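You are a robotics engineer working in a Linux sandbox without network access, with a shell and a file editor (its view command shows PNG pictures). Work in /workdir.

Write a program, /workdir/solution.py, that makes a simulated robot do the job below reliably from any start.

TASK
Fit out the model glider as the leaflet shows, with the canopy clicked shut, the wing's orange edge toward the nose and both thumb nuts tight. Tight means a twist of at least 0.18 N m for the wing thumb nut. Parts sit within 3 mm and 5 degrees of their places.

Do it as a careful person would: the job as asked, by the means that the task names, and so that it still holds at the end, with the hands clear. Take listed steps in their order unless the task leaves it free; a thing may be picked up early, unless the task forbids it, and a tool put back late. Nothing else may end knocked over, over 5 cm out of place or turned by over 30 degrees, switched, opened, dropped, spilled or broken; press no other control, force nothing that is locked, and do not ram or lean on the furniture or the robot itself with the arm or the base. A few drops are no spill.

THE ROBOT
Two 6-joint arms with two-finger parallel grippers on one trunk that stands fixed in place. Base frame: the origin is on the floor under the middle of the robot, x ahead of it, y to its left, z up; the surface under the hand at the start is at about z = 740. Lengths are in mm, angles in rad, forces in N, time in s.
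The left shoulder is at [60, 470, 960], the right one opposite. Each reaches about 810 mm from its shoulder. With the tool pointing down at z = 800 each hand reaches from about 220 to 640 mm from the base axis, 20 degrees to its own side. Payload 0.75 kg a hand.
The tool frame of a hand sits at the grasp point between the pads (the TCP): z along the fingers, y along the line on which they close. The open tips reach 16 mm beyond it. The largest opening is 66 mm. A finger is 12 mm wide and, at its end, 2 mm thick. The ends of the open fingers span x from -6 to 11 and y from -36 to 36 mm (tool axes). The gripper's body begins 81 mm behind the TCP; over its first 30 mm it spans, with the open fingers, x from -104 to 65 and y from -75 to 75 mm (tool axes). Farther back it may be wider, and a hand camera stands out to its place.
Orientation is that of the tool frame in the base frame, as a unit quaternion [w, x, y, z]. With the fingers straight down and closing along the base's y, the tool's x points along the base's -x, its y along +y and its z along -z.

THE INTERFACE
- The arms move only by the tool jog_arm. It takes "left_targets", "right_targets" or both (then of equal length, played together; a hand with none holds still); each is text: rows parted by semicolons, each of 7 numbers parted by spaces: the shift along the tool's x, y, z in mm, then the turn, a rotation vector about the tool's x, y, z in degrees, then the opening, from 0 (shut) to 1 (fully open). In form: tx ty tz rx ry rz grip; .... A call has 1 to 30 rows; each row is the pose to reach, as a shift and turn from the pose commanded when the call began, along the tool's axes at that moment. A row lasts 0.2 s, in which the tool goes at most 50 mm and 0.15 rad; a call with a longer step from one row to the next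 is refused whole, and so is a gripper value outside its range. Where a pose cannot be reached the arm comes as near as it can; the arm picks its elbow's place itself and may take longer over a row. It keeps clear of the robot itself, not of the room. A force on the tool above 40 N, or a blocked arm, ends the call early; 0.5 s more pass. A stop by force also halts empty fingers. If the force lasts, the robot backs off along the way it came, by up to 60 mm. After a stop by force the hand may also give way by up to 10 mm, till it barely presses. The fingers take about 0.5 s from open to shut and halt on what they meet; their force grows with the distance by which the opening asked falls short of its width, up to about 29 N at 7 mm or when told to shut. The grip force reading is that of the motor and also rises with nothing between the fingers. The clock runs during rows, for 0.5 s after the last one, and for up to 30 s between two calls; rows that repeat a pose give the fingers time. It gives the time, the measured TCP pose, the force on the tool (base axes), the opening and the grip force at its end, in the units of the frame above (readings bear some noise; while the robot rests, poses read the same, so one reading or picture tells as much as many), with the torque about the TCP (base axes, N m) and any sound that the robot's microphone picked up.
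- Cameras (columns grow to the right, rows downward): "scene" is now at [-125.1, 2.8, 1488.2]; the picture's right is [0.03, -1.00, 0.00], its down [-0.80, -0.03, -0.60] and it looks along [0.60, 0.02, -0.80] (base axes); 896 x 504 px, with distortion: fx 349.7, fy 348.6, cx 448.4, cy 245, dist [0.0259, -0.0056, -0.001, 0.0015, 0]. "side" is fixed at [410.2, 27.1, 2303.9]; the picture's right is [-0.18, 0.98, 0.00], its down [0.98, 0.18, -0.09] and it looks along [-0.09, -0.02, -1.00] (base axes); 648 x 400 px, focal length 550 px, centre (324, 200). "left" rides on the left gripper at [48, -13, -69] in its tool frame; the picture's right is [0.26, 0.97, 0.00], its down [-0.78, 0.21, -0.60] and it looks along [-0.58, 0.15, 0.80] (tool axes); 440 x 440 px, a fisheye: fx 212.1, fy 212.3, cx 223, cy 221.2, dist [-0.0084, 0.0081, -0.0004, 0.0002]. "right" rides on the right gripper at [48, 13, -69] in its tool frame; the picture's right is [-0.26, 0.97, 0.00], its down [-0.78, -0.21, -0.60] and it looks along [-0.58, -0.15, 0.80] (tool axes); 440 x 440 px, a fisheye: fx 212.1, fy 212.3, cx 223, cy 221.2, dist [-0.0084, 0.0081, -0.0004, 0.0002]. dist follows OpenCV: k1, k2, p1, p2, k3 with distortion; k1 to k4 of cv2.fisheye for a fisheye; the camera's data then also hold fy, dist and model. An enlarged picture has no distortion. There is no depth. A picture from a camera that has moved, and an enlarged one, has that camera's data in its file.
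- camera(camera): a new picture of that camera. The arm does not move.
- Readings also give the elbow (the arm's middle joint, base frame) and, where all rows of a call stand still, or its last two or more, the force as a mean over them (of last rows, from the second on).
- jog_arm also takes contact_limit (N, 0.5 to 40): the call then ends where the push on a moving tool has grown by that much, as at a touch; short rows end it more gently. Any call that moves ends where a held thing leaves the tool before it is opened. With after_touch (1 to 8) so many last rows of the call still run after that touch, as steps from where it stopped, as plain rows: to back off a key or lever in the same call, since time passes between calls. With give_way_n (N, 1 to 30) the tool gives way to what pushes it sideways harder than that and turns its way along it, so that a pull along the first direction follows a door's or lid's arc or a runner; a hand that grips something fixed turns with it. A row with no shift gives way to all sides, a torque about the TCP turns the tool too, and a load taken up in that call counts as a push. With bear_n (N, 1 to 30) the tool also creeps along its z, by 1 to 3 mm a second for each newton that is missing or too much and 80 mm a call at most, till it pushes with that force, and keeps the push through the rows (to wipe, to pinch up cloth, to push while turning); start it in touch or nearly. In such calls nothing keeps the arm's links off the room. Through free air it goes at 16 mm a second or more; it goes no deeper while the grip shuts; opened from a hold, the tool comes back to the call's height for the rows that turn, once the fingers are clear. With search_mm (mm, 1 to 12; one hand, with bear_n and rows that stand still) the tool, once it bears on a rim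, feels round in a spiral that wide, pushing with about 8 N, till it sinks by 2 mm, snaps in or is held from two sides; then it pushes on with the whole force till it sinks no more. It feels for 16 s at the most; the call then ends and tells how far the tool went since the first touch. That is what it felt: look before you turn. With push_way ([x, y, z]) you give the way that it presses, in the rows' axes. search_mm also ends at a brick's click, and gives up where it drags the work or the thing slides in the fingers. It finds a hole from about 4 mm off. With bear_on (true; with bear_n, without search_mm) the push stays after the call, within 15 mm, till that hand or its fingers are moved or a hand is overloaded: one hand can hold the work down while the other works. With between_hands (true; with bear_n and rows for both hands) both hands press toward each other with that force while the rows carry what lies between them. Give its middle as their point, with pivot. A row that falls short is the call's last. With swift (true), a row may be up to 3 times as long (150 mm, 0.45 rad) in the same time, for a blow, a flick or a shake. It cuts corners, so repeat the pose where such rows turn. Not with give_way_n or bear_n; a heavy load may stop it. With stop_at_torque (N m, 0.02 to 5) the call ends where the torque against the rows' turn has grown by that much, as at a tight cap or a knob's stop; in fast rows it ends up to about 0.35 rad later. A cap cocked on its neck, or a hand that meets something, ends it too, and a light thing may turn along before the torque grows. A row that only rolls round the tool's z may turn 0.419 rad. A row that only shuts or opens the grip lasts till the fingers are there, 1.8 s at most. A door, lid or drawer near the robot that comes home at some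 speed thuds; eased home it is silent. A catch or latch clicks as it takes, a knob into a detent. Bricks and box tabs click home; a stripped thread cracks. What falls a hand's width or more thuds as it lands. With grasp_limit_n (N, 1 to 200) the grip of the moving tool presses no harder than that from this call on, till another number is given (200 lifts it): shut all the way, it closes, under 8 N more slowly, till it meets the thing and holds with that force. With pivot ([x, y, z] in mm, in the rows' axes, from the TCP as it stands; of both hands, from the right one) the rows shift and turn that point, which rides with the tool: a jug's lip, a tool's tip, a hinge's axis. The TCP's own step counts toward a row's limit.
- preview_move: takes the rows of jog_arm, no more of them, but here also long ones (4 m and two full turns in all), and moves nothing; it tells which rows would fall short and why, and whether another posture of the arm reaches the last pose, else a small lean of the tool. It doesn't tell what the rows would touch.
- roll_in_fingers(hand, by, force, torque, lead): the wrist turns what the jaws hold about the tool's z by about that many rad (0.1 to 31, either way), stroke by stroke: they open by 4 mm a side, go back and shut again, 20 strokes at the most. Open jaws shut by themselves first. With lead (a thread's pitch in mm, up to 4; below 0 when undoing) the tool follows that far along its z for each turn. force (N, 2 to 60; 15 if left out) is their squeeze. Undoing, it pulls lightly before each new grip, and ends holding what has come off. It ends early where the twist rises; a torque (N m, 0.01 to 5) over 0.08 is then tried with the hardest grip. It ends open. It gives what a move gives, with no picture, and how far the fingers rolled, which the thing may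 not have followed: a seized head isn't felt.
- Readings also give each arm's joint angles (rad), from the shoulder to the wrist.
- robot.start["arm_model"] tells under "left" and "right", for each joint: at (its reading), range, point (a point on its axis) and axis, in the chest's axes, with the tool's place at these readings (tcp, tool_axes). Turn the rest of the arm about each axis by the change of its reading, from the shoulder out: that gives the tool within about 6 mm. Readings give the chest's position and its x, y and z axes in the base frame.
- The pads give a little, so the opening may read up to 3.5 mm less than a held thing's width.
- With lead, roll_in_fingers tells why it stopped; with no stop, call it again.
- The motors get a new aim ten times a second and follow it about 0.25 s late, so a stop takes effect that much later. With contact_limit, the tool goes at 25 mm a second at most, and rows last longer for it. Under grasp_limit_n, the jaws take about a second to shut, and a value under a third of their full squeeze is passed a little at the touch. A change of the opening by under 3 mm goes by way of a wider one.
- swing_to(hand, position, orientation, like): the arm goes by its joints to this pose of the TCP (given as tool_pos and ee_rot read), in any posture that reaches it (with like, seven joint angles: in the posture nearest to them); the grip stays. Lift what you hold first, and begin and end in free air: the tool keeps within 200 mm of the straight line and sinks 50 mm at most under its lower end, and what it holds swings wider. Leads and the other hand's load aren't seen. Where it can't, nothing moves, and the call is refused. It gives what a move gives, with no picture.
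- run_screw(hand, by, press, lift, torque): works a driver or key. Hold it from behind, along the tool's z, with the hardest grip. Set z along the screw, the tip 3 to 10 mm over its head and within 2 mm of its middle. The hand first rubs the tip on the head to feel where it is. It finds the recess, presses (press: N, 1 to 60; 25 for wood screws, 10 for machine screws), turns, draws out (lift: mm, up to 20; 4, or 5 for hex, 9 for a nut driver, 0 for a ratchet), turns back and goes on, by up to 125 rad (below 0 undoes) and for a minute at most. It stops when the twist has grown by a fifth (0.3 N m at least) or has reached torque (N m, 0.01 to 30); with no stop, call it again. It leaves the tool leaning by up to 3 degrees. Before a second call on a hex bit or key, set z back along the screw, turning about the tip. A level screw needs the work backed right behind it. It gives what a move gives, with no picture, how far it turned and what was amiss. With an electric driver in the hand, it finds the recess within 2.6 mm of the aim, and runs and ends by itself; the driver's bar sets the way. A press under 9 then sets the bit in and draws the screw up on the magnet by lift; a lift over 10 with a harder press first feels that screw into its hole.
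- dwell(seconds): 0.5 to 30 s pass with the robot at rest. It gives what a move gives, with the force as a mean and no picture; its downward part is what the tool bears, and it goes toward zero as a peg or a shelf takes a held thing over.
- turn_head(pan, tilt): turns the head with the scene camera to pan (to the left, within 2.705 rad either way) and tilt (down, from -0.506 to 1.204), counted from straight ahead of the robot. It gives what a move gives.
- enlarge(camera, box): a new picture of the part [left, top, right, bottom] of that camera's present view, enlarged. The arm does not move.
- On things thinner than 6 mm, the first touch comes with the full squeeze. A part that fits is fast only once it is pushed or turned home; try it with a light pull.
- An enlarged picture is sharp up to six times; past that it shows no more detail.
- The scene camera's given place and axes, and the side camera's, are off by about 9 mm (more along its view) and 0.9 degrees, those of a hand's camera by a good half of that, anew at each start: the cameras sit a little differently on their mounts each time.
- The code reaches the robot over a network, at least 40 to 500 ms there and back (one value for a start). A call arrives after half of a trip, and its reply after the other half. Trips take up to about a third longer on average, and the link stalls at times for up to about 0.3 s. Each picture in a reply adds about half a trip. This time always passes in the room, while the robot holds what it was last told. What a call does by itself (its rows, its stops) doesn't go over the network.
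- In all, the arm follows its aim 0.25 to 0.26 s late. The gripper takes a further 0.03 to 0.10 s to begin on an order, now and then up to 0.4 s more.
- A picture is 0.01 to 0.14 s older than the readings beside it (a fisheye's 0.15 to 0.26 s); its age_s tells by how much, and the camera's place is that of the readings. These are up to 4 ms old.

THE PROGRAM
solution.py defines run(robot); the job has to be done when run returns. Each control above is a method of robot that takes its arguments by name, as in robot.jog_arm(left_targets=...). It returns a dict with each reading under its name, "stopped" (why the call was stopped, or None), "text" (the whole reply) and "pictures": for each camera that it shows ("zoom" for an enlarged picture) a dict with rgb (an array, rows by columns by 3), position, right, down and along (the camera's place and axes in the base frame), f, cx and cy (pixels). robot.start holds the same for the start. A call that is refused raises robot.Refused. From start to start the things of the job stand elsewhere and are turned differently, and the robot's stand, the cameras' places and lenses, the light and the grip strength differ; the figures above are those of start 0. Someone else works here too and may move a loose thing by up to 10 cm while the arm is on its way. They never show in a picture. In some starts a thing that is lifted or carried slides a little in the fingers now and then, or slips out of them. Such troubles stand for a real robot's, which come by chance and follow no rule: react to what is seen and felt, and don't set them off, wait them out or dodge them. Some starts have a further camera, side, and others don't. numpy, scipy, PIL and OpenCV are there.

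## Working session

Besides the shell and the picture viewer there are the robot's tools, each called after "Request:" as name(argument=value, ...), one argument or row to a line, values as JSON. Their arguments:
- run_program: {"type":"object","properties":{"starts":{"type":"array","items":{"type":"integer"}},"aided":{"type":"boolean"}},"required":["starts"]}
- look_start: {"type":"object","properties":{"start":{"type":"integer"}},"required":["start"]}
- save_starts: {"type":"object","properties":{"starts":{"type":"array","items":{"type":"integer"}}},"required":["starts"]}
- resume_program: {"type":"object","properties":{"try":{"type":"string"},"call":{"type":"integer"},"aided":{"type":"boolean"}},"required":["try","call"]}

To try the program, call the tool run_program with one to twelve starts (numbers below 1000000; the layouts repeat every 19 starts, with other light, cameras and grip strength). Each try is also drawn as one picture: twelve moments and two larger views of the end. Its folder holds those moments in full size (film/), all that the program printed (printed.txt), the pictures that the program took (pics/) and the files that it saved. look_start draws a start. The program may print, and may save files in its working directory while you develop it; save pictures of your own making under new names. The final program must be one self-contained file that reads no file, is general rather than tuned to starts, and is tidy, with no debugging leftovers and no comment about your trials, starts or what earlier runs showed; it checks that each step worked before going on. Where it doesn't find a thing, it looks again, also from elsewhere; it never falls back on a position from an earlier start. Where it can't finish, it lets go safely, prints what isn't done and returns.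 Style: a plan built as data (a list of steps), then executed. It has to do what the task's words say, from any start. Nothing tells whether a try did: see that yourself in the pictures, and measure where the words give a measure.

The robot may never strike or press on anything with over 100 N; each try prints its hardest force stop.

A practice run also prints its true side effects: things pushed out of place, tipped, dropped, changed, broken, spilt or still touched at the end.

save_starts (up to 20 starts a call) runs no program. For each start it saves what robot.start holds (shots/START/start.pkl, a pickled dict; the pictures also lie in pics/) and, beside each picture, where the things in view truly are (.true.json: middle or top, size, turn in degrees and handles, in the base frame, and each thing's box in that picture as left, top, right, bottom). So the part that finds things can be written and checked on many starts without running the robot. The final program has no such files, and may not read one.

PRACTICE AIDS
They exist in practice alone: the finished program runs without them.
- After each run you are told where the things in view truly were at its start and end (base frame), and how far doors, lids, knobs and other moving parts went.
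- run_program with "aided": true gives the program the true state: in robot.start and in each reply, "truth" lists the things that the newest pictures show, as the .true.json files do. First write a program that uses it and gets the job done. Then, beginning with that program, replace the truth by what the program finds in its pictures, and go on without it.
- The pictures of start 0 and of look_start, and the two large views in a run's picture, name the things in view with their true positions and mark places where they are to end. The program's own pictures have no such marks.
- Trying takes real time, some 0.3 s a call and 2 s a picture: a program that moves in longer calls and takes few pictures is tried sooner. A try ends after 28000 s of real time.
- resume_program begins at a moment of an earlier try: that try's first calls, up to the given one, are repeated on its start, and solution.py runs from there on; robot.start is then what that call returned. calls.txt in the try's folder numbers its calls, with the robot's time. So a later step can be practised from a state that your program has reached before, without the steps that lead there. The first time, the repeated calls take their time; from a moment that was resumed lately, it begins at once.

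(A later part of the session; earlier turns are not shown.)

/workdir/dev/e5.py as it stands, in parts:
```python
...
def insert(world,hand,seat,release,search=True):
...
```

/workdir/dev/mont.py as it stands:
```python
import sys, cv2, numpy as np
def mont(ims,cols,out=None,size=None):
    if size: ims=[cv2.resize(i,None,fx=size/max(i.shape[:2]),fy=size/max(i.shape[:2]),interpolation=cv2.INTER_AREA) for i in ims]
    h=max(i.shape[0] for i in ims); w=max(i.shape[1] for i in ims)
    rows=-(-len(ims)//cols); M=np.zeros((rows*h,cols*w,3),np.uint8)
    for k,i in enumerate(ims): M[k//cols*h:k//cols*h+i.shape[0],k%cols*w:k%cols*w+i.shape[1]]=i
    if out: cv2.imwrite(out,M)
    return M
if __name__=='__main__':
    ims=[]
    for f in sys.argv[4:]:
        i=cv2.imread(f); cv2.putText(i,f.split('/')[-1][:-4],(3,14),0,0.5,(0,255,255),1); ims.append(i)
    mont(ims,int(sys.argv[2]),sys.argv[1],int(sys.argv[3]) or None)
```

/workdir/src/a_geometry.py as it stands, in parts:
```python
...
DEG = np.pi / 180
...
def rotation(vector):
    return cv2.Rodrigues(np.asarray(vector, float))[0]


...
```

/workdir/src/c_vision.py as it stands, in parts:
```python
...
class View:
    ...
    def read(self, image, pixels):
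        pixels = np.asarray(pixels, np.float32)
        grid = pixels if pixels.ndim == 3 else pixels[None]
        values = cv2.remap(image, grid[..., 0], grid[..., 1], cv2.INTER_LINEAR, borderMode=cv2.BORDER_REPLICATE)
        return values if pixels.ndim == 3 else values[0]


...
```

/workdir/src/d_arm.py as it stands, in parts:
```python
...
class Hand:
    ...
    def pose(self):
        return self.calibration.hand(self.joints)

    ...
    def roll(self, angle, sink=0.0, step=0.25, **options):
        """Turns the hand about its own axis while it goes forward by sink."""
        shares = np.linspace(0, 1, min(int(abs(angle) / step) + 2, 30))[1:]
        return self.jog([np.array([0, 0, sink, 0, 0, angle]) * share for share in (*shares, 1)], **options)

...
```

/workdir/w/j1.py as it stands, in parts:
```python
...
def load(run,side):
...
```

```bash
cd /workdir; cat dev/harness.py dev/e7.py
```

```text
import os, pickle, time, json, glob, sys, traceback
np.set_printoptions(precision=2,suppress=True,linewidth=250)
START=int(os.path.basename(os.getcwd()).split('start')[-1].split('_')[0]) if 'start' in os.path.basename(os.getcwd()) else 0
LOG=None; ROB=None
def log(*a):
    global LOG
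    if LOG is None: LOG=open('log.txt','a',buffering=1)
    print('[%d %.0f]'%(ROB.n,ROB.t) if ROB else '',*[round(x,2) if isinstance(x,float) else x for x in a],file=LOG)
class Rec:
    def __init__(s,robot,n=0):
        global ROB
        s.r=robot; s.start=robot.start; s.Refused=robot.Refused; s.n=n; s.t=0; s.calls=[]; ROB=s; s.wall=0
    def __getattr__(s,n):
        f=getattr(s.r,n)
        def g(**k):
            t=time.time(); s.n+=1; r=f(**k); s.wall+=time.time()-t; s.t=r.get('t',s.t); s.calls.append((s.n,n,k,{a:b for a,b in r.items() if a!='pictures'}))
            if r['stopped']: log('STOPPED',n,r['stopped'])
            for line in r['text'].split('\n'):
                if n not in('camera','enlarge') and not line.startswith(('t:','left','right','chest','head','stop')): log('TEXT',line[:400])
            return r
        return g
    def save(s): pickle.dump(s.calls,open('calls.pkl','wb'))
def draw(view,counted,bodies,scale=1,most=500):
    im=cv2.resize(view.rgb[...,::-1],None,fx=scale,fy=scale,interpolation=cv2.INTER_CUBIC)
    for b in counted:
        e=Edges(view,b,bodies,most)
        if not len(e.uv): continue
        t=e.matches()
        for u,tt in zip(e.uv,t):
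            x,y=((u+.5)*scale).astype(int); im[y:y+1+(scale>1),x:x+1+(scale>1)]=(0,255,0) if tt>.3 else (255,0,255)
    return im
def tw(A,B):
    d=twist_between(A,B); return np.r_[d[:3],d[3:]/DEG].round(2)
def _vget(s): d=dict(s.__dict__); d.pop('signal',None); d['rgb']=cv2.imencode('.png',d['rgb'])[1]; return d
def _vset(s,d): s.__dict__.update(d); s.rgb=cv2.imdecode(s.rgb,1); s.signal=cv2.GaussianBlur(s.rgb.astype(np.float32) @ CHANNELS.T, (0, 0), 0.6)
View.__getstate__=_vget; View.__setstate__=_vset
class P(pickle.Pickler):
    def persistent_id(s,o):
        if isinstance(o,Rec): return 'robot'
        if isinstance(o,Kind): return 'kind:'+[k for k,v in KINDS.items() if v is o][0]
        if isinstance(o,Shape):
            for k,v in KINDS.items():
                if v.shape is o: return 'shape:'+k
            for k in('TABLE','BOARD','FUSELAGE'):
                if globals()[k] is o: return 'g:'+k
        if isinstance(o,type) and globals().get(o.__name__) is o and o.__module__==World.__module__: return 'g:'+o.__name__
class U(pickle.Unpickler):
    def persistent_load(s,i):
        if i=='robot': return ROB
        a,b=i.split(':'); return globals()[b] if a=='g' else KINDS[b] if a=='kind' else KINDS[b].shape
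def dump(o,f): P(open(f,'wb')).dump(o)
def undump(f): return U(open(f,'rb')).load()
_look=World.look
def look(world,hand,view=None,**k):
    view=view or world.snap(hand); n=ROB.n if ROB else 0
    os.makedirs('ck',exist_ok=True); dump((world,hand.side,view),'ck/look%04d.pkl'%n)
    T0=hand.pose(); F0=world.fuselage.T; H0=hand.hold
    view=_look(world,hand,view,**k)
    bodies=[world.table]+world.standing()+[m for m in view.masks[:1]]+([hand.holding] if hand.holding else [])
    log('look',hand.side[0],'d',tw(T0,hand.pose()),'fus',tw(shift(10,0,0),world.fuselage.T)[[0,1,5]],'sup',Edges(view,world.fuselage,bodies).support(),
        *(['hold',tw(hand.pose()@H0,hand.held_pose()),hand.hold_support] if hand.holding else []))
    im=draw(view,[b for b in bodies[1:] if not b.mask],bodies,2); cv2.imwrite('ck/look%04d.jpg'%n,im,[cv2.IMWRITE_JPEG_QUALITY,88])
    return view
World.look=look
NAMES={'nose ballast':'ballast','model battery':'battery','flight logger':'logger','canopy':'canopy','wing thumb nut':'nut','wingtip sensor':'sensor'}
def true_things(K): return json.load(open(glob.glob(f'/workdir/shots/{K%19}/pics/*scene.true.json')[0]))['things']
def true_board(K): return np.array([x for x in true_things(K) if 'board' in x['name']][0]['centre'][:2]+[752.])
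def true_parts(K):
    th=json.load(open(glob.glob(f'/workdir/shots/{K%19}/pics/*scene.true.json')[0]))['things']; B=[x for x in th if 'board' in x['name']][0]['centre']; out=[]
    for t in th:
        if t['name'] in NAMES:
            p=Part(NAMES[t['name']]); p.T=shift(np.array(t['centre'])-[B[0],B[1],752])@turn(Z,(t['yaw']+(30 if p.name=='sensor' else 90))*DEG)@shift(-p.kind.centre); p.tilt=t['tilt']; out.append(p)
    return out

def fx(hand): return np.round(hand.force,1)
def wrap_log(owner,name,fmt):
    f=getattr(owner,name) if isinstance(owner,type) else globals()[name]
    def g(*a,**k):
        t=time.process_time(); r=f(*a,**k); m=fmt(r,*a,**k)
        if m is not None: log(name,*m,*(['%.1fs'%(time.process_time()-t)] if time.process_time()-t>3 else []))
        return r
    setattr(owner,name,g) if isinstance(owner,type) else globals().__setitem__(name,g)
def lie(p): return None if p.T is None else (p.middle().round(1),'up',p.T[2,:3].round(2))
def shot(world,part,view,tag):
    if part.T is not None: cv2.imwrite('ck/%s%04d_%s.jpg'%(tag,ROB.n,part.name),draw(view,[part],world.scenery(view,part),2),[cv2.IMWRITE_JPEG_QUALITY,88])
LASTZOOM=[None]
_zoom=World.zoom
def zoom(world,*a,**k): LASTZOOM[0]=_zoom(world,*a,**k); dump((world,LASTZOOM[0]),'ck/zoom%04d.pkl'%ROB.n); return LASTZOOM[0]
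World.zoom=zoom
wrap_log(None,'recognise',lambda r,w,p,v,pl:(shot(w,p,v,'rec'),(p.name,pl[:2].round(),r,lie(p)))[1])
wrap_log(None,'confirm',lambda r,w,h,p:(p.views and shot(w,p,p.views[-1],'con'),(p.name,r,lie(p),p.views and w.support(p,p.views[-1])))[1])
wrap_log(None,'plan_route',lambda r,w,p,g:(p.name,None) if r is None else (p.name,r.cost,r.hand.side,'z',r.pick[:3,2],'w',r.grasp.width,'stage',None if r.staging is None else r.staging[:3,3]))
wrap_log(None,'pick_up',lambda r,w,p,ro:(p.name,r,'gap',ro.hand.gap,fx(ro.hand)))
wrap_log(None,'set_down',lambda r,w,h,*a:(h.side,))
wrap_log(None,'measure_seating',lambda r,w,h,p:(LASTZOOM[0] and shot(w,p,LASTZOOM[0],'seat'),(p.name,r[0],r[1][:3],r[1][3:]/DEG))[1])
wrap_log(World,'find_fingers',lambda r,w,h,v:(r,tw(inverse(TIP)@h.given_mount,h.calibration.mount))) if 0 else None
def ms(m): return (m.offset(),'rot',tw(m.target(m.out()),m.hand.pose())[3:],'F',fx(m.hand))
for n in('look','advance','feel_for_mouth','push_home'): wrap_log(Mating,n,lambda r,m,*a:(r if r is not None else '',*ms(m)))
wrap_log(Hand,'push',lambda r,h,way,d,**k:(d,h.pose()[:3,3],fx(h)))
wrap_log(Hand,'creep',lambda r,h,T,*a,**k:(h.side[0],tw(T,h.pose()),fx(h)))
wrap_log(Hand,'grip',lambda r,h,o,**k:(o,h.gap,h.pose()[:3,3]))
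def report(world):
    for t in true_parts(START):
        ps=[p for p in world.parts if p.name==t.name and p.T is not None]
        p=min(ps,key=lambda p:np.linalg.norm(p.middle()-t.middle())) if ps else None
        log('FOUND',t.name,'tilt',t.tilt,*(('MISSING',) if p is None else (p.middle()-t.middle(),'tilt',round(angle_between(p.T[:3,2],Z)/DEG))))
def S_(name,x,y,z,depth,rest=0,spot=None,R=np.eye(4)): return Seat(name,shift(x,y,z)@R,depth,rest,spot)
SEATS={'ballast':S_('ballast',0,132.5,75,8,0,(0,0,24)),'battery':S_('battery',0,96.5,75,8,0,(0,0,24)),'logger':S_('logger',0,58.5,75,8,0,(0,0,24)),'canopy':S_('canopy',0,94.5,75,8,0,(0,0,32)),
 'nose':S_('nose',0,172,AXIS,24,R=turn(X,-90*DEG)),'tailplane':S_('tailplane',0,-153,75,20,3,(0,0,8)),'fin':S_('fin',0,-153,83,12),'wing':S_('wing',0,-5,75,24,10,(0,0,9)),
 'nut0':S_('nut',-30,-5,84,15,0),'nut1':S_('nut',30,-5,84,15,0),'sensor0':S_('sensor',-152,3,76,8),'sensor1':S_('sensor',152,3,76,8)}
def plain(world,seat):
    hand=fetch(world,seat); m=Mating(world,hand,seat); m.approach(); m.enter(); m.push_home(dict(sensor=2,canopy=9).get(seat.name,4)); m.look(); m.release()
    s,d=measure_seating(world,hand,m.part)
    if seat.spot and (d[2]>1.2 or seat.name in('wing','canopy')):
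        hand=press_home(world,m.part,20 if seat.name=='canopy' else 10); measure_seating(world,hand,m.part)
def nose(world,seat):
    hand=fetch(world,seat); m=Mating(world,hand,seat); m.approach()
    helper=put_fingertips(world,apply(world.fuselage.T,(0,-5,75)),[world.other(hand)],world.relief()); bear_down(helper,22); world.disturb(); m.look()
    m.enter(); m.advance(0,4.0); m.look()
    for k in range(8):
        hand.push(-m.way(),6); log('NOSE',*ms(m),'helper',helper.pose()[:3,3])
        if k%2: world.disturb(); m.look()
        if hand.sounds[-1:]==['snap'] or hand.resistance(-m.way())>24: break
    m.look(); hand.relax(); log('relaxed',*ms(m)); m.release(); measure_seating(world,hand,m.part); lift_off(helper)
def nut(world,seat):
    hand=fetch(world,seat); m=Mating(world,hand,seat)
    q=hand.calibration.joints(m.target(15)); m.alike=m.alike@turn(Z,q[5]*JOINT_SIGNS[hand.side][5]+2.3)
    log('roll at',hand.calibration.joints(m.target(15)),'axis off',(TIP@hand.hold)[:3,3])
    m.approach(); m.line_up(); m.advance(11.5); m.look()
    def st(t): log(t,*ms(m)[:1],'F',fx(hand),'twist',hand.twisting,'roll',hand.roll_angle(),'gap',hand.gap)
    for k in range(5): hand.roll(1.0,0.3); st('ROLL')
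    m.look(); hand.push(Z,7); st('PULL'); hand.push(-Z,7); st('BACK')
    for k in range(5):
        r=hand.call('roll_in_fingers',hand=hand.side,by=10,lead=LEAD.get(START,2),torque=0.25,force=20); st('RIF'); hand.opening=hand.gap
        if r: break
    hand.holding=None; m.part.T=world.seat_pose(seat); m.part.seat=seat; hand.grip(40); hand.go(raised(hand.pose(),40),step=10); hand.grip(66); world.disturb(); measure_seating(world,hand,m.part)
def hover(world):
    for p in world.parts:
        if p.name in HOLDERS: continue
        for h in world.hands.values(): h.c=grasp_costs(h,p.kind,p.T[None],world.relief(p),10)
        h=min(world.hands.values(),key=lambda h:h.c[0].min()); T=h.c[1].reshape(-1,4,4)[h.c[0].argmin()]; log('pick cost',p.name,h.c[0].min())
        if np.isfinite(h.c[0].min()): make_way_for(world,h); travel(world,h,raised(T,HOVER),rest=1); v=world.look(h); dump((world,h.side,v),'ck/hover%04d.pkl'%ROB.n); world.zoom(h,v,p.middle(),np.ptp(p.shape.corners)/2+25)
        for h in world.hands.values(): del h.c
_sv=search_view
def search_view(world,hand,view,wanted):
    if START in ORDER and not FAILS: FAILS.append(1); _sv(world,hand,view,wanted)
    else: raise RuntimeError('lost')
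FAILS=[]; SURE=0.4
def run(robot):
    robot=Rec(robot); t0=time.time()
    try:
        world=World(robot); find_kit(world)
        log('holders',[(p.name,p.holder is None,None if p.T is None else tw(HOLDERS[p.name],p.T)) for p in world.parts if p.name in HOLDERS])
        truth=true_parts(START)
        if START not in ORDER:
            for spot in ((60,-330,0),(-70,-430,0),(90,-430,0),(-70,-230,0),(60,300,0),(-70,400,0)):
                h=aim_camera(world,np.array(spot,float)); v=world.look(h); check_holders(world,v); dump((world,h.side,v),'ck/survey%04d.pkl'%robot.n)
                for t in truth:
                    if v.faces(t.middle(),15)[0] and np.linalg.norm(t.middle()-spot)<(190 if t.name in('sensor','canopy') else 130): world.zoom(h,v,t.middle())
        for t in truth:
            p=[p for p in world.parts if p.name==t.name and p.T is None][0]; p.T=t.T
            if t.tilt>45: p.T=p.kind.resting(-Z if t.tilt>150 else Y if p.name=='sensor' else X,0.4,*t.middle()[:2],floor_under(t.middle()))
        for p in world.parts:
            if p.T is None: p.T=HOLDERS[p.name]
        for name in ORDER.get(START,['hover']):
            log('=====',name); dump((world,name),'ck/step%04d.pkl'%robot.n)
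            if name=='hover': hover(world); continue
            seat=SEATS[name]
            try: dict(nose=nose,nut=nut).get(seat.name,plain)(world,seat)
            except Trouble as e:
                log('TROUBLE',e)
                for h in world.hands.values():
                    h.go(raised(h.pose(),40),step=10) if h.pose()[2,3]<150 else None
                    if h.holding: set_down(world,h)
        for h in world.hands.values(): park(world,h)
    except Exception: log(traceback.format_exc()); print(traceback.format_exc()[-600:])
    finally: robot.save(); log('wall',time.time()-t0,robot.wall,time.process_time())
LEAD={27:1.0}
ORDER={0:['ballast','battery','logger','canopy'],8:['canopy','nose','tailplane','fin'],19:['wing','nut0','nut1'],27:['wing','nut0','sensor0'],3:['nose','wing','nut0']}
```

View /workdir/start0/pics/000_scene.png

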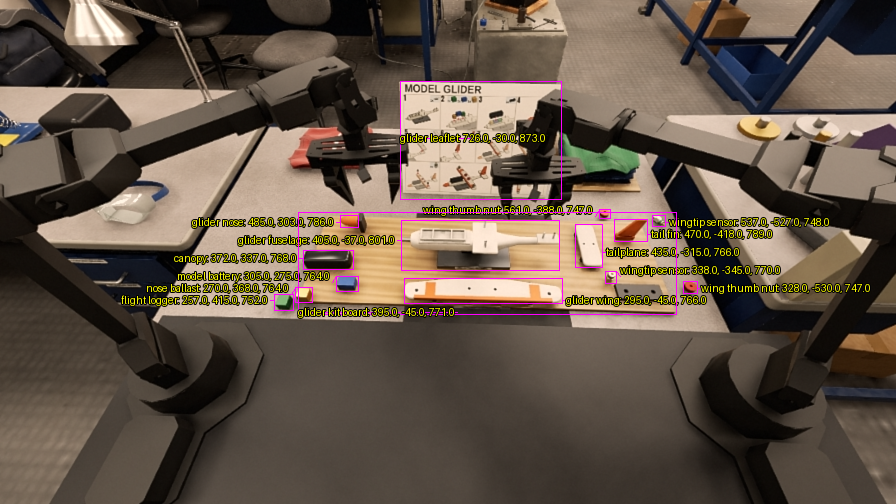

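```bash
cd /workdir; cat dev/lg.sh; dev/lg.sh runs/011_start8 | grep -v -E "creep|look " | cut -c1-170 | head -120
```

```text
#!/bin/bash
grep -v -E "TEXT stop" /workdir/runs/$1/log.txt | sed -E 's/ +/ /g; s/\[ /[/g; s/ \]/]/g; s/([0-9]\.[0-9])[0-9]/\1/g; s/-?0\.0/0/g; s/\. / /g; s/\.\]/]/g; s/; the commanded pose is now the measured one/; CMD=M/; s/jog_arm stopped in //; s/ \(the readings are from after the stop\)//'grep: /workdir/runs/runs/011_start8/log.txt: No such file or directory
```

```bash
cd /workdir; dev/lg.sh 011_start8 | grep -v -E "creep|look [lr] " | cut -c1-150 | head -120
```

```text
[10 19] holders [('nose', True, None), ('tailplane', True, array([-0.2, -0.1, 0 , 0 , 0 , 0])), ('fin', True, array([-0.1, -0.1, 0, 0, 0, 0.3])), ('wi
[10 19] ===== canopy
[10 19] plan_route canopy 0 left z [0 -0 -1] w 40 stage None
[14 26] confirm canopy True (array([-3.3, 472.1, 4.2]), 'up', array([-0., -0., 1])) 0.7
[22 38] grip 0 39.2 [-3.9 473.2 3.9]
[23 39] pick_up canopy True gap 39.2 [-0.6 -1.1 -5.4]
[25 44] look [-2.3 -1.3 26.2] rot [0 0.8 -0.5] F [-9.1 9.2 -1.1]
[30 51] look [0.2 -1.2 13.6] rot [-0.2 -0.5 0] F [7.2 -8.1 -4.3]
[34 56] look [0 -1.5 13.2] rot [-1.0 -1.1 -0.1] F [8.4 -9.2 -2.4]
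[38 61] look [-0.6 -2.4 9.0] rot [-0.8 -0.5 -0.1] F [3.1 -2.9 0.9]
[42 66] look [-2.1 -1.4 9.8] rot [0 0.2 0] F [-8.4 8.7 0]
[45 72] advance True [0.5 1.2 2.4] rot [0.8 0.6 0] F [-5.3 7.4 0.7]
[46 72] look [-0.6 0 2.4] rot [0.7 0.6 0] F [-5.3 7.4 0.7]
[47 74] advance True [1.6 0.3 0.5] rot [0.8 0.4 -0.2] F [-2 3 2.7]
[48 76] TEXT heard: snap
[48 76] push 9 [11.0 93.0 89.8] [-1.6 3.3 12]
[49 78] push 7.2 [10.9 93.0 89.7] [-4.5 5.8 4.8]
[49 78] push_home [1.4 0.9 -1.2] rot [0.8 0.4 -0.2] F [-4.5 5.8 4.8]
[50 78] look [0 -0.3 -1.1] rot [0.1 0.4 -0.2] F [-4.5 5.8 4.8]
[51 80] grip 50.2 50.3 [11 93.1 88.1]
[53 83] grip 66.0 65.9 [10.3 92.7 132.2]
[55 83] measure_seating canopy 0.8 [-0.3 0 -1.0] [-0.2 1.1 0]
[61 93] push 3 [10.4 92.7 110.3] [-2.9 2.9 10.6]
[62 95] push 3 [10.6 92.7 110.2] [-1.2 0.4 15.5]
[63 96] push 3 [10.7 92.7 110.2] [-2.6 2.3 18.4]
[64 98] push 3 [10.7 92.4 110.2] [-4 3.7 21.5]
[71 108] grip 66.0 65.7 [4.9 97.5 143.6]
[73 108] measure_seating canopy 0.8 [-0.2 0.1 -0.4] [-0.1 0.6 -0.1]
[73 108] ===== nose
[73 108] plan_route nose 0 left z [0 0 -1] w 32 stage None
[76 115] confirm nose True (array([90.1, 348.1, 33.4]), 'up', array([0, -1 , 0])) 0.9
[83 125] grip 0 30.9 [90.4 335.3 28.5]
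[85 129] pick_up nose True gap 30.9 [-0.1 -1.5 -5.3]
[87 132] look [-0.5 -10.6 30.4] rot [0.2 0 0.4] F [0.6 -0.5 3.2]
[94 146] push 3 [13.8 -6.4 79.1] [-0.1 -2.2 6.7]
[95 147] push 3 [13.9 -6.3 79.1] [-6.8 -10.7 9.2]
[96 149] push 3 [13.9 -6.2 79.0] [-2.2 -4.6 13]
[97 150] push 3 [14.1 -6.1 79.0] [-2.6 -5 16.1]
[98 152] push 3 [14.4 -5.6 79.1] [-3 -5.5 19.1]
[99 153] push 3 [14.4 -5.5 79.2] [-4.8 -7.7 21.2]
[100 155] push 3 [15.3 -4.4 79.1] [-3.7 -6.6 23.1]
[101 155] look [-2.8 5.0 35.5] rot [0.1 0.4 0] F [0.8 -1.4 3.3]
[103 157] look [-0.7 0.1 30.4] rot [0 0.3 0] F [-4.3 4.3 0.2]
[107 162] look [-1.9 0.1 28.0] rot [0.1 0.2 0] F [0.2 0.3 -0.9]
[111 166] look [-1.7 -0.1 28.6] rot [0.6 0.1 -0.1] F [-5.4 5.4 0.1]
[115 171] look [-1.3 0.2 27.1] rot [0.7 0.7 0.3] F [-6.2 5.7 1.4]
[118 177] advance True [1.2 0.4 20.4] rot [-0.1 0 -0.1] F [0 1.5 0.7]
[119 177] look [0 0.1 22.0] rot [0 0.1 -0.1] F [0 1.5 0.7]
[121 179] look [-0.7 0.8 34.4] rot [0 0.3 -0.4] F [6.3 -5.9 -3.5]
[125 184] look [-2.2 0 31.9] rot [-0.4 -0.7 0.1] F [7 -3.7 -2.7]
[129 189] look [-1.3 -0.5 29] rot [-0.8 -1.3 -0.3] F [3.2 -2.1 -3.1]
[133 193] look [-3.7 0 29.4] rot [-0.6 -0.8 -0.2] F [1.8 0.2 -2.7]
[137 198] look [-1.6 -0.4 29.5] rot [-0.5 -1.5 0] F [4.8 -2.4 -2.4]
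[141 205] advance False [0.6 -1.1 22.8] rot [-1.4 -2.3 -0.1] F [2.8 -0 -1.2]
[142 205] look [-0.7 -1.1 24.6] rot [-1.2 -2.3 -0.2] F [2.8 -0 -1.2]
[143 217] STOPPED row 3 (left hand): it sank and bears again, or is held from two sides; CMD=M
[143 217] TEXT the left tool went since the first touch: [0, -24.0, -2.3]
[143 217] feel_for_mouth [0.1 -0 -1.1] rot [-0.9 -2.2 1.0] F [-2.5 10.1 -0.1]
[144 217] look [-0.2 -0.3 0.4] rot [0 -2.1 0.8] F [-2.5 10.1 -0.1]
[145 219] advance True [1.0 -0.7 -1.0] rot [-1.3 -1.2 0.3] F [0.3 -1.5 0]
[146 219] look [0.1 -0.5 0.3] rot [-0.1 -1.1 0.1] F [0.3 -1.5 0]
[147 222] push 6 [12.0 186.2 53.1] [-7.9 6.7 0.8]
[147 222] NOSE [1.2 -0.4 -2.2] rot [0 -0.9 0.1] F [-7.9 6.7 0.8] helper [15.3 -4.4 79.1]
[148 222] look [0.1 -0.2 0.2] rot [-0.2 -0.8 0] F [-7.9 6.7 0.8]
[149 224] relaxed [1.1 -0.1 -1.6] rot [-0.3 -1 0.1] F [3.2 -1.7 2.1]
[150 225] grip 41.9 42.0 [12.0 186.1 52.6]
[152 228] grip 66.0 65.9 [10.2 187.1 97.8]
[154 228] measure_seating nose 0.8 [0 0.1 0.5] [0 -0.2 0]
[161 239] grip 66.0 65.7 [15.4 -3.3 124.6]
[161 239] ===== tailplane
[161 239] plan_route tailplane 0.2 right z [-0 0 -1] w 46 stage None
[165 247] confirm tailplane True (array([40.1, -270 , 14.4]), 'up', array([0., -0., 1])) 0.9
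[173 258] grip 0 44.9 [39.7 -270.8 11.1]
[174 259] pick_up tailplane True gap 44.9 [0.3 0.2 -5.8]
[176 262] look [-2.0 -1.7 39.0] rot [-0.3 0.3 -0.4] F [-2.6 -3.2 0.4]
[181 268] look [-1.2 -0.7 21.8] rot [-0.2 0.1 -0.1] F [-4.7 -5.2 0.7]
[185 272] look [-0.8 0.2 20.5] rot [0 0 0] F [-0.1 -0.5 0.1]
[189 277] look [0.9 0.7 20.1] rot [0.2 -0.5 0.2] F [-1.1 -1.9 1.4]
[193 281] look [-1.4 -1.3 19.9] rot [-0.3 0.1 0.1] F [-5.1 -5 0]
[195 286] advance True [0.7 0 14.9] rot [0 -0.1 -0.1] F [-0.4 -1 4.2]
[196 286] look [0.5 0.3 14.5] rot [-0.1 -0.1 -0.1] F [-0.4 -1 4.2]
[199 292] advance True [0.6 -0.1 2.6] rot [-0.3 0.4 0] F [-3.4 -3.9 3.6]
[199 292] push_home [0.6 -0.1 2.6] rot [-0.3 0.4 0] F [-3.4 -3.9 3.6]
[200 292] look [0.5 0.3 2.4] rot [-0.2 0.3 0] F [-3.4 -3.9 3.6]
[201 294] grip 55.9 56.0 [12.9 -150.4 78.0]
[203 298] grip 66.0 65.9 [13.5 -148.2 123.4]
[205 298] measure_seating tailplane 0.8 [0.3 -0.1 0.1] [1.0 0 -0.3]
[205 298] ===== fin
[205 298] plan_route fin 0.3 right z [0 0 -1] w 13 stage None
[208 303] confirm fin True (array([75.2, -373.4, 37.5]), 'up', array([0., 0., 1])) 0.6
[217 315] grip 0 12.0 [74.8 -369.7 5.8]
[218 317] pick_up fin True gap 12.0 [0.8 0.8 -6.7]
[220 320] look [-0.6 2.4 32.2] rot [-0.3 1.2 0.1] F [-8.1 -7.6 -0.6]
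[225 327] look [0 2.5 18.3] rot [0.9 -0.4 -0.4] F [7.5 8 -2.6]
[229 332] look [0.3 2.4 15.6] rot [1.0 -0.8 -0.2] F [7.5 6.1 -2.2]
[233 336] look [2.4 2.5 14.6] rot [1.0 -1.5 0] F [7.3 7.1 -1.3]
[237 341] look [0.7 0.8 15.0] rot [0.4 -1.1 -0.2] F [5.2 4.2 -2.5]
[240 348] advance True [-0.3 -0.6 7.2] rot [0.4 -0.8 0.2] F [-8.5 -8.2 1]
[241 348] look [0.2 0.4 7.0] rot [0.1 -0.6 0.1] F [-8.5 -8.2 1]
[243 352] advance True [-0.5 -0.8 1.0] rot [0 -0.3 0] F [-6.3 -5.5 2.5]
[244 354] push 4 [13.3 -149.3 87.7] [-5.2 -5.2 7.6]
[245 356] push 3.2 [13.4 -149.3 87.7] [-7.9 -8 4.1]
[245 356] push_home [-0.4 -0.8 0.1] rot [-0.1 -0.2 0] F [-7.9 -8 4.1]
[246 356] look [0.2 0.5 0] rot [-0.3 -0.1 0] F [-7.9 -8 4.1]
[247 359] grip 22.9 23.0 [12.9 -148.9 87.7]
[249 363] grip 66.0 65.9 [12.8 -149.5 132.3]
[251 363] measure_seating fin 0.7 [0.3 0.2 -0.4] [0 -0.2 0.3]
[252 368] wall 852.6 815.4 36.3
```

```bash
cd /workdir; dev/lg.sh 011_start0 | grep -v -E "creep|look [lr] | grip 66" | cut -c1-140 | head -130; grep -n heard runs/011_start8/log.txt
```

```text
[10 18] holders [('nose', True, array([0, -0.9, 0, 0, -0 , 0.4])), ('tailplane', True, array([-0.4, -1.7, 0, 0, -0 , -0.4])), ('fin', True, 
[10 18] ===== ballast
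[10 18] plan_route ballast 0.6 left z [-0.1 0 -0.9] w 26 stage None
[14 24] confirm ballast True (array([-124 , 412.3, 14.7]), 'up', array([-0.1, 0 , 0.9])) 0.6
[14 24] pick_up ballast False gap 66.0 [2.3 -0.2 2.8]
[14 24] plan_route ballast 0.8 left z [-0.1 0 -0.9] w 24 stage None
[17 28] confirm ballast True (array([-124.7, 412.4, 15.1]), 'up', array([-0.9, -0 , 0.1])) 0.6
[17 28] pick_up ballast False gap 66.0 [7.3 -1.1 -3.6]
[17 28] plan_route ballast 2.6 left z [-0.6 0 -0.7] w 24 stage None
[20 31] confirm ballast True (array([-126.5, 412.8, 10.2]), 'up', array([0, 1 , 0])) 0.8
[20 31] pick_up ballast False gap 66.0 [-7.4 1.2 2.7]
[20 31] plan_route ballast 6.0 left z [-0.6 0 -0.7] w 26 stage [-50 220 0]
[23 37] confirm ballast True (array([-126.2, 412.7, 10.3]), 'up', array([0, -1 , 0])) 0.8
[30 47] grip 0 25.3 [-125.5 413.6 9.4]
[31 48] pick_up ballast True gap 25.3 [5.9 -3.4 -7.5]
[38 62] grip 36.3 36.4 [-50.4 218.4 12.4]
[40 65] set_down left
[40 65] plan_route ballast 0.3 left z [0 0 -1] w 26 stage None
[43 72] confirm ballast True (array([-47.1, 221.4, 9.3]), 'up', array([0 , 0, 1])) 0.7
[51 83] grip 0 25.3 [-48.0 221.7 8.6]
[52 84] pick_up ballast True gap 25.3 [-1.2 0.1 -7]
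[54 88] look [0.9 0.7 27.5] rot [0.7 0.5 0.1] F [-8.9 10.3 -1.3]
[59 95] look [1.1 -2.8 14.4] rot [0.1 -0.3 -0.1] F [9.9 -10.8 -4]
[63 100] look [0.5 -2.5 13.5] rot [-2.3 -0.3 0.5] F [3.4 -2.1 -3.4]
[67 105] look [0.4 -1.1 8.9] rot [-2.9 -0.3 0.3] F [-4.3 5.9 0.2]
[71 109] look [0 -0.9 9.1] rot [3.9 -0.8 0.7] F [-9.1 11.1 -1.4]
[73 113] advance False [1.1 -0.3 8.1] rot [1.4 1.3 0] F [3.8 -5.1 7.7]
[74 113] look [1.3 -2.0 7.7] rot [1.5 1.5 0] F [3.8 -5.1 7.7]
[76 116] look [4.5 -5.5 21.0] rot [1.2 1.4 -0.1] F [-5.3 4.8 -3.4]
[80 122] look [1.1 -2.4 13.1] rot [-0.9 -0.5 0] F [9.5 -11.2 -3.3]
[84 126] look [1.0 -1.7 11.6] rot [-0.3 -1.1 -0.7] F [9.4 -10 -3]
[88 130] look [0.9 -1.3 9.9] rot [-0.8 -0.5 0] F [2.1 -3.3 -3.1]
[92 134] look [2.4 -1.3 9.3] rot [1.7 -0.5 -0.2] F [6.4 -8.2 -4.5]
[93 136] advance False [0.9 -0.3 10] rot [0.4 0.4 0] F [1 -2.4 -4]
[94 136] look [1.7 -2.2 9.8] rot [0.6 0.5 0] F [1 -2.4 -4]
[95 152] TEXT the left tool went since the first touch: [11.3, 0.6, 0.1]
[95 152] feel_for_mouth [16.6 -4.0 7.1] rot [-1.1 -0.7 -0.3] F [-0.2 -0.6 6.4]
[96 152] look [11.7 -4.9 6.9] rot [-1.0 -0.7 1.3] F [-0.2 -0.6 6.4]
[98 154] look [10.8 -1.3 7.1] rot [-0.2 -0.4 1.3] F [-1.4 1.6 -3.1]
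[102 159] look [0.2 -2.0 12.0] rot [-1.7 -1.4 0.6] F [6.6 -6.9 -4.1]
[106 164] look [0.8 -2.1 11.9] rot [-1.5 -2.0 0] F [9.6 -8.7 -3]
[110 168] look [0.8 -1.3 8.9] rot [0.5 -0.3 0] F [-8.1 11.9 -1.5]
[114 173] look [0.4 -3.0 8.6] rot [0.4 0 0.2] F [-6.6 8.4 -0.6]
[115 175] advance False [3.1 -0.4 9.3] rot [0.5 -0.7 0.2] F [-5 6.2 -0.2]
[116 175] look [3.1 -2.4 9.8] rot [2.3 0.4 -0.3] F [-5 6.2 -0.2]
[118 178] look [6.8 -4.7 18.3] rot [2.2 0 -0.2] F [-2.9 4.4 -5.6]
[122 183] look [2.4 -2.9 15.0] rot [-0.7 -0.4 0] F [3.3 -5.6 -4.4]
[126 187] look [-0.5 -2.2 10.4] rot [-1 -0.2 0] F [9.1 -9.7 -4.2]
[130 192] look [0.5 -2.6 10.9] rot [-1.2 -0.5 -0.1] F [4.3 -5.9 -3.1]
[134 196] look [-1.0 -1.4 10.3] rot [-1.3 -0.2 0] F [1.2 -2.6 -3.4]
[137 203] advance False [0 0 6.2] rot [-1.4 -0.6 0.3] F [-6.8 6.5 2.9]
[138 203] look [0.4 -1.6 6.0] rot [-1.2 -0.6 0.3] F [-6.8 6.5 2.9]
[139 209] STOPPED row 3 (left hand): it sank and bears again, or is held from two sides; CMD=M
[139 209] TEXT the left tool went since the first touch: [0.3, 1.8, -6.4]
[139 209] feel_for_mouth [0 2.3 -0.6] rot [-1.1 0 0.1] F [-3.6 3.4 6.6]
[140 209] look [0.2 0.5 -0.4] rot [-1.1 0 0.1] F [-3.6 3.4 6.6]
[141 211] advance True [-0.4 2.0 -0.6] rot [-1.1 0 0.1] F [3.9 -4.2 1.6]
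[142 213] push 4 [15.4 131.5 84.9] [3.6 -3.6 6.6]
[143 214] push 3.2 [15.3 131.5 84.9] [5.4 -5.2 3.3]
[143 214] push_home [-0.2 2.0 -0.6] rot [-1.2 -0.1 0.2] F [5.4 -5.2 3.3]
[144 214] look [0.2 0.2 -0.5] rot [-1.1 0 0.1] F [5.4 -5.2 3.3]
[145 216] grip 36.3 36.4 [16.1 129.9 85.3]
[149 219] measure_seating ballast 0.8 [0.3 0 -0.8] [-0.1 -1.2 0.1]
[149 219] ===== battery
[149 219] plan_route battery 0.3 left z [0 -0 -1] w 26 stage None
[152 227] confirm battery True (array([-90.3, 319.5, 11.8]), 'up', array([-0., -0., 1])) 0.7
[160 239] grip 0 25.0 [-90.3 319.7 14.7]
[161 240] pick_up battery True gap 25.0 [-0.7 0.1 -6.5]
[163 244] look [1.5 -1.9 26.1] rot [-0.1 -0.2 0] F [1 -0.9 2.8]
[168 250] look [0.3 0.7 7.7] rot [0.7 -0.2 -0.2] F [7.3 -9.9 0.4]
[172 255] look [2.4 1.0 8.2] rot [0.4 -1.1 0.1] F [6.7 -7.1 -2.5]
[176 260] look [2.5 0.2 9.9] rot [0.1 -1.4 0.1] F [8.8 -10.7 -3]
[180 264] look [2.9 -0.9 10.5] rot [-1.0 -0.5 -0.1] F [8.7 -10.3 -1.8]
[183 270] advance False [0.9 -0.2 5.5] rot [-1.3 -0.4 0] F [9.6 -13 1.3]
[184 270] look [3.0 0.1 5.4] rot [-1.5 -0.5 0.1] F [9.6 -13 1.3]
[186 272] look [3.1 0.1 15.0] rot [-1.4 -0.4 0] F [0.2 -1.5 -5.3]
[190 277] look [-0.9 2.9 13.1] rot [-0.2 -0.2 0.1] F [-1.1 0.5 -4.3]
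[194 282] look [3.6 0 9.5] rot [-1.2 -1.6 0.1] F [9.6 -11.3 -0.7]
[198 286] look [1.1 2.3 9.4] rot [-1.1 -1.3 -0.1] F [0.8 -1.1 -4.3]
[202 290] look [2.5 1.0 11.4] rot [-1.4 -1.8 0] F [2.3 -3.9 -1.9]
[203 293] advance False [-2.6 -2.4 11.3] rot [-2.0 -1.1 -0.3] F [3.9 -4.3 -1]
[204 293] look [-0.8 -1.5 11.5] rot [-1.6 -1.0 -0.2] F [3.9 -4.3 -1]
[205 299] STOPPED row 3 (left hand): it sank and bears again, or is held from two sides; CMD=M
[205 299] TEXT the left tool went since the first touch: [0.1, 0.5, -6.7]
[205 299] feel_for_mouth [-0.7 -3.2 -2.1] rot [-1.7 -1.3 -0.4] F [0.2 -0.1 5.3]
[206 299] look [1.3 -2.3 -2.2] rot [-1.4 -1.3 -0.3] F [0.2 -0.1 5.3]
[207 301] advance True [-1.8 -1.9 -2.1] rot [-1.1 -1.1 -0.1] F [3.4 -4.2 -4.4]
[208 303] push 4 [12.9 96.0 88.8] [9.5 -12.4 -0.2]
[209 304] push 3.2 [12.8 96.1 88.9] [12.7 -16.3 -2.4]
[209 304] push_home [-1.8 -1.9 -2.1] rot [-1.3 -1.3 -0.1] F [12.7 -16.3 -2.4]
[210 304] look [0.2 -1.3 -2.1] rot [-1.2 -1.2 -0.1] F [12.7 -16.3 -2.4]
[211 307] grip 36.0 36.0 [11.2 98.7 89.3]
[215 309] measure_seating battery 0.8 [0 0 -1.3] [1.1 -0.9 0.1]
[215 309] ===== logger
[215 309] plan_route logger 0.9 left z [-0.2 0 -0.9] w 26 stage None
[219 315] recognise logger [-74 481] 0.8 (array([-76.4, 479.1, -1.4]), 'up', array([0, 0, 1]))
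[219 315] confirm logger False (array([-76.4, 479.1, -1.4]), 'up', array([0, 0, 1])) 0.8 3.1s
[219 315] pick_up logger False gap 66.0 [2.2 0.1 2.8] 3.2s
[219 315] plan_route logger 0.5 left z [-0.1 -0 -0.9] w 26 stage None
[222 320] confirm logger True (array([-74.5, 479.5, -3.8]), 'up', array([-0 , 0, 1])) 0.7
[229 331] grip 0 24.8 [-73.5 477.4 -3.8]
[230 332] pick_up logger True gap 24.8 [-1.1 1.1 -6.1]
[232 338] look [-8.0 -2.9 28.6] rot [0.4 0.5 -1.4] F [1.5 -1.8 2.6]
[237 344] look [1.3 -1.4 12.2] rot [-0.5 0.7 0.1] F [-4.4 5.6 1]
[241 348] look [2.2 -3.0 11.9] rot [-0.7 0.6 -0.1] F [-2.1 2.4 1.8]
[245 353] look [0.3 -2.2 8.5] rot [0.2 -0.7 -0.3] F [3 -2.5 0.9]
[249 358] look [0 -1.2 9.3] rot [0.5 -1.0 -0.2] F [9.6 -11.6 -2.6]
[252 364] advance False [-0.3 0 6.5] rot [0 -1.4 0.1] F [7.1 -7.6 1.5]
[253 364] look [0.4 -1.8 6.6] rot [0 -1.6 0] F [7.1 -7.6 1.5]
[255 366] look [1.2 -3.9 18.7] rot [0.1 -1.5 0] F [-1.9 3 -3.2]
[259 372] look [0.5 -0.9 8.5] rot [-1.5 -0.3 0.3] F [3.6 -5.2 -2.3]
[263 377] look [-1.4 -1.4 13.2] rot [-4.0 0.4 0] F [-4.6 5.5 -2.2]
[267 381] look [0.9 -1.2 9.9] rot [-1.4 -2.5 0.4] F [3.2 -4.3 -0.9]
[271 386] look [0.5 -1.1 9.5] rot [-0.5 -3.8 -0.2] F [-0.3 0.7 -2]
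[272 388] advance False [-1.2 3.1 10] rot [-1.5 -1.4 0.5] F [3.5 -5.4 -1.2]
[273 388] look [0.2 -1.6 13.7] rot [-6.6 0.9 1.1] F [3.5 -5.4 -1.2]
[274 408] TEXT the left tool went since the first touch: [5.7, 4.9, 0]
[274 408] feel_for_mouth [7.3 2.7 7.0] rot [-8.3 -0.2 0.5] F [-0.7 -2.2 7.4]
[275 408] look [1.9 -0.6 8.3] rot [-1.7 0.5 1.1] F [-0.7 -2.2 7.4]
[277 410] look [0.4 -0.7 8.9] rot [-4.9 0.4 1.0] F [-4.5 6 -2.1]
[281 415] look [0.5 -1.9 13] rot [-1.6 -2.7 0] F [-5.7 7.5 -2.5]
[285 420] look [0.7 -1.1 10] rot [0 -3.4 0.2] F [5.3 -7.5 -0.1]
[289 424] look [1.0 -1.0 10.4] rot [-2.1 -1.2 0.6] F [1.8 -3.5 -0.5]
[293 428] look [0.8 -1.2 10.4] rot [-1.9 -1.1 0.1] F [1.9 -3.3 -0.3]
[295 433] advance False [-0.2 -1.3 8.8] rot [-2.6 -1.0 0] F [3.9 -5.5 1.4]
[296 433] look [0.5 -2.9 8.7] rot [-1.8 -1.0 0] F [3.9 -5.5 1.4]
[298 435] look [1.7 -4.3 17.9] rot [-1.4 -1 0] F [-0.8 1 -1.8]
[302 440] look [0 -1.3 11.7] rot [-1.2 0.3 0.7] F [6.5 -8.4 0.1]
[306 445] look [0.6 -2.0 11.4] rot [-1.3 -0.3 -0.1] F [4.3 -5.4 0.7]
[310 450] look [2.2 -1.9 9.9] rot [-1.5 -0.7 0] F [1.8 -2.9 -0.7]
47:[48 76] TEXT heard: snap
```

```bash
cd /workdir; cat dev/ld.py; cat > w/chain.py <<'EOF'
import sys; sys.path.insert(0,'/workdir/dev')
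exec(open('/workdir/dev/ld.py').read())
def rp(r,side): return pose(Rotation.from_quat(np.roll(np.array(r[side+'_ee_rot'],float),-1)).as_matrix(), r[side+'_tool_pos'])
def chain(run,side):
    calls=pickle.load(open(f'/workdir/runs/{run}/calls.pkl','rb'))
    out=[]; D=np.eye(4); seg=0
    for n,name,k,r in calls:
        if side+'_tool_pos' not in r: continue
        mine=(side+'_targets' in k) or k.get('hand')==side
        if not mine: continue
        rows=[]
        if name=='jog_arm':
            rows=[np.array(x.split(),float) for x in k[side+'_targets'].split(';')]
            Ds=[D@pose(rotation(x[3:6]*DEG),x[:3]) for x in rows]; D=Ds[-1]
        reset=bool(r['stopped']) or name!='jog_arm' or 'bear_n' in k
        if reset: seg+=1; D=np.eye(4); Ds=[D]
        out.append(dict(n=n,seg=seg,D=D,Ds=Ds,T=rp(r,side),r=r,k=k,reset=reset,name=name))
    return out
if __name__=='__main__':
    c=chain(sys.argv[1],sys.argv[2]); print(c[20]['r']['text']); print(c[20]['r'].keys())
    for x in c[:3]: print(x['n'],x['r']['t'])
EOF
python3 w/chain.py 011_start0 left
```

```text
# offline: src + harness in one namespace
import sys,glob,os
sys.path.insert(0,'/workdir/dev')
for f in sorted(glob.glob('/workdir/src/*.py'))+['/workdir/dev/harness.py']: exec(compile(open(f).read(),f,'exec'))
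from mont import mont
def log(*a): print(*[round(x,2) if isinstance(x,float) else x for x in a])
def pic(f):
    d=json.load(open(f[:-4]+'.json')); d['rgb']=cv2.imread(f)[...,::-1].copy(); return d
t: 63.8
left_tool_pos: [350.0, 182.6, 816.6]
left_ee_rot: [0.154, 0.855, 0.302, -0.394]
left_wrist_force: [7.8, -3.1, -6.6]
left_wrist_torque: [-0.09, -0.13, 0.06]
left_finger_gap: 36.4
left_grip_force: 0.0
left_joint angles: [0.433, 0.677, 0.0, 1.677, 0.798, 1.34, -2.45]
left_elbow: [273.0, 372.0, 1157.0]
right_tool_pos: [349.7, -473.1, 1065.5]
right_ee_rot: [0.026, 0.0, 1.0, 0.003]
right_wrist_force: [2.4, 0.9, 0.7]
right_wrist_torque: [0.04, 0.01, -0.07]
right_finger_gap: 66.0
right_grip_force: 0.1
right_joint angles: [-0.014, -0.264, 0.0, 1.834, 0.005, 1.518, -0.016]
right_elbow: [40.0, -469.9, 1265.0]
left joints allow a turn about the tool's z of: [0.524, -5.411]
chest position: [0.2, 0.1, 959.9]
chest axes: [[1.0, 0.0, 0.0], [0.0, 1.0, 0.0], [0.0, 0.0, 1.0]]
head pan, tilt: [0.033, 0.922]
dict_keys(['stopped', 'text', 't', 'left_tool_pos', 'left_ee_rot', 'left_wrist_force', 'left_wrist_torque', 'left_finger_gap', 'left_grip_force', 'left_joint angles', 'left_elbow', 'right_tool_pos', 'right_ee_rot', 'right_wrist_force', 'right_wrist_torque', 'right_finger_gap', 'right_grip_force', 'right_joint angles', 'right_elbow', "left joints allow a turn about the tool's z of", 'chest position', 'chest axes', 'head pan, tilt'])
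2 6.4
4 9.0
6 12.9
```

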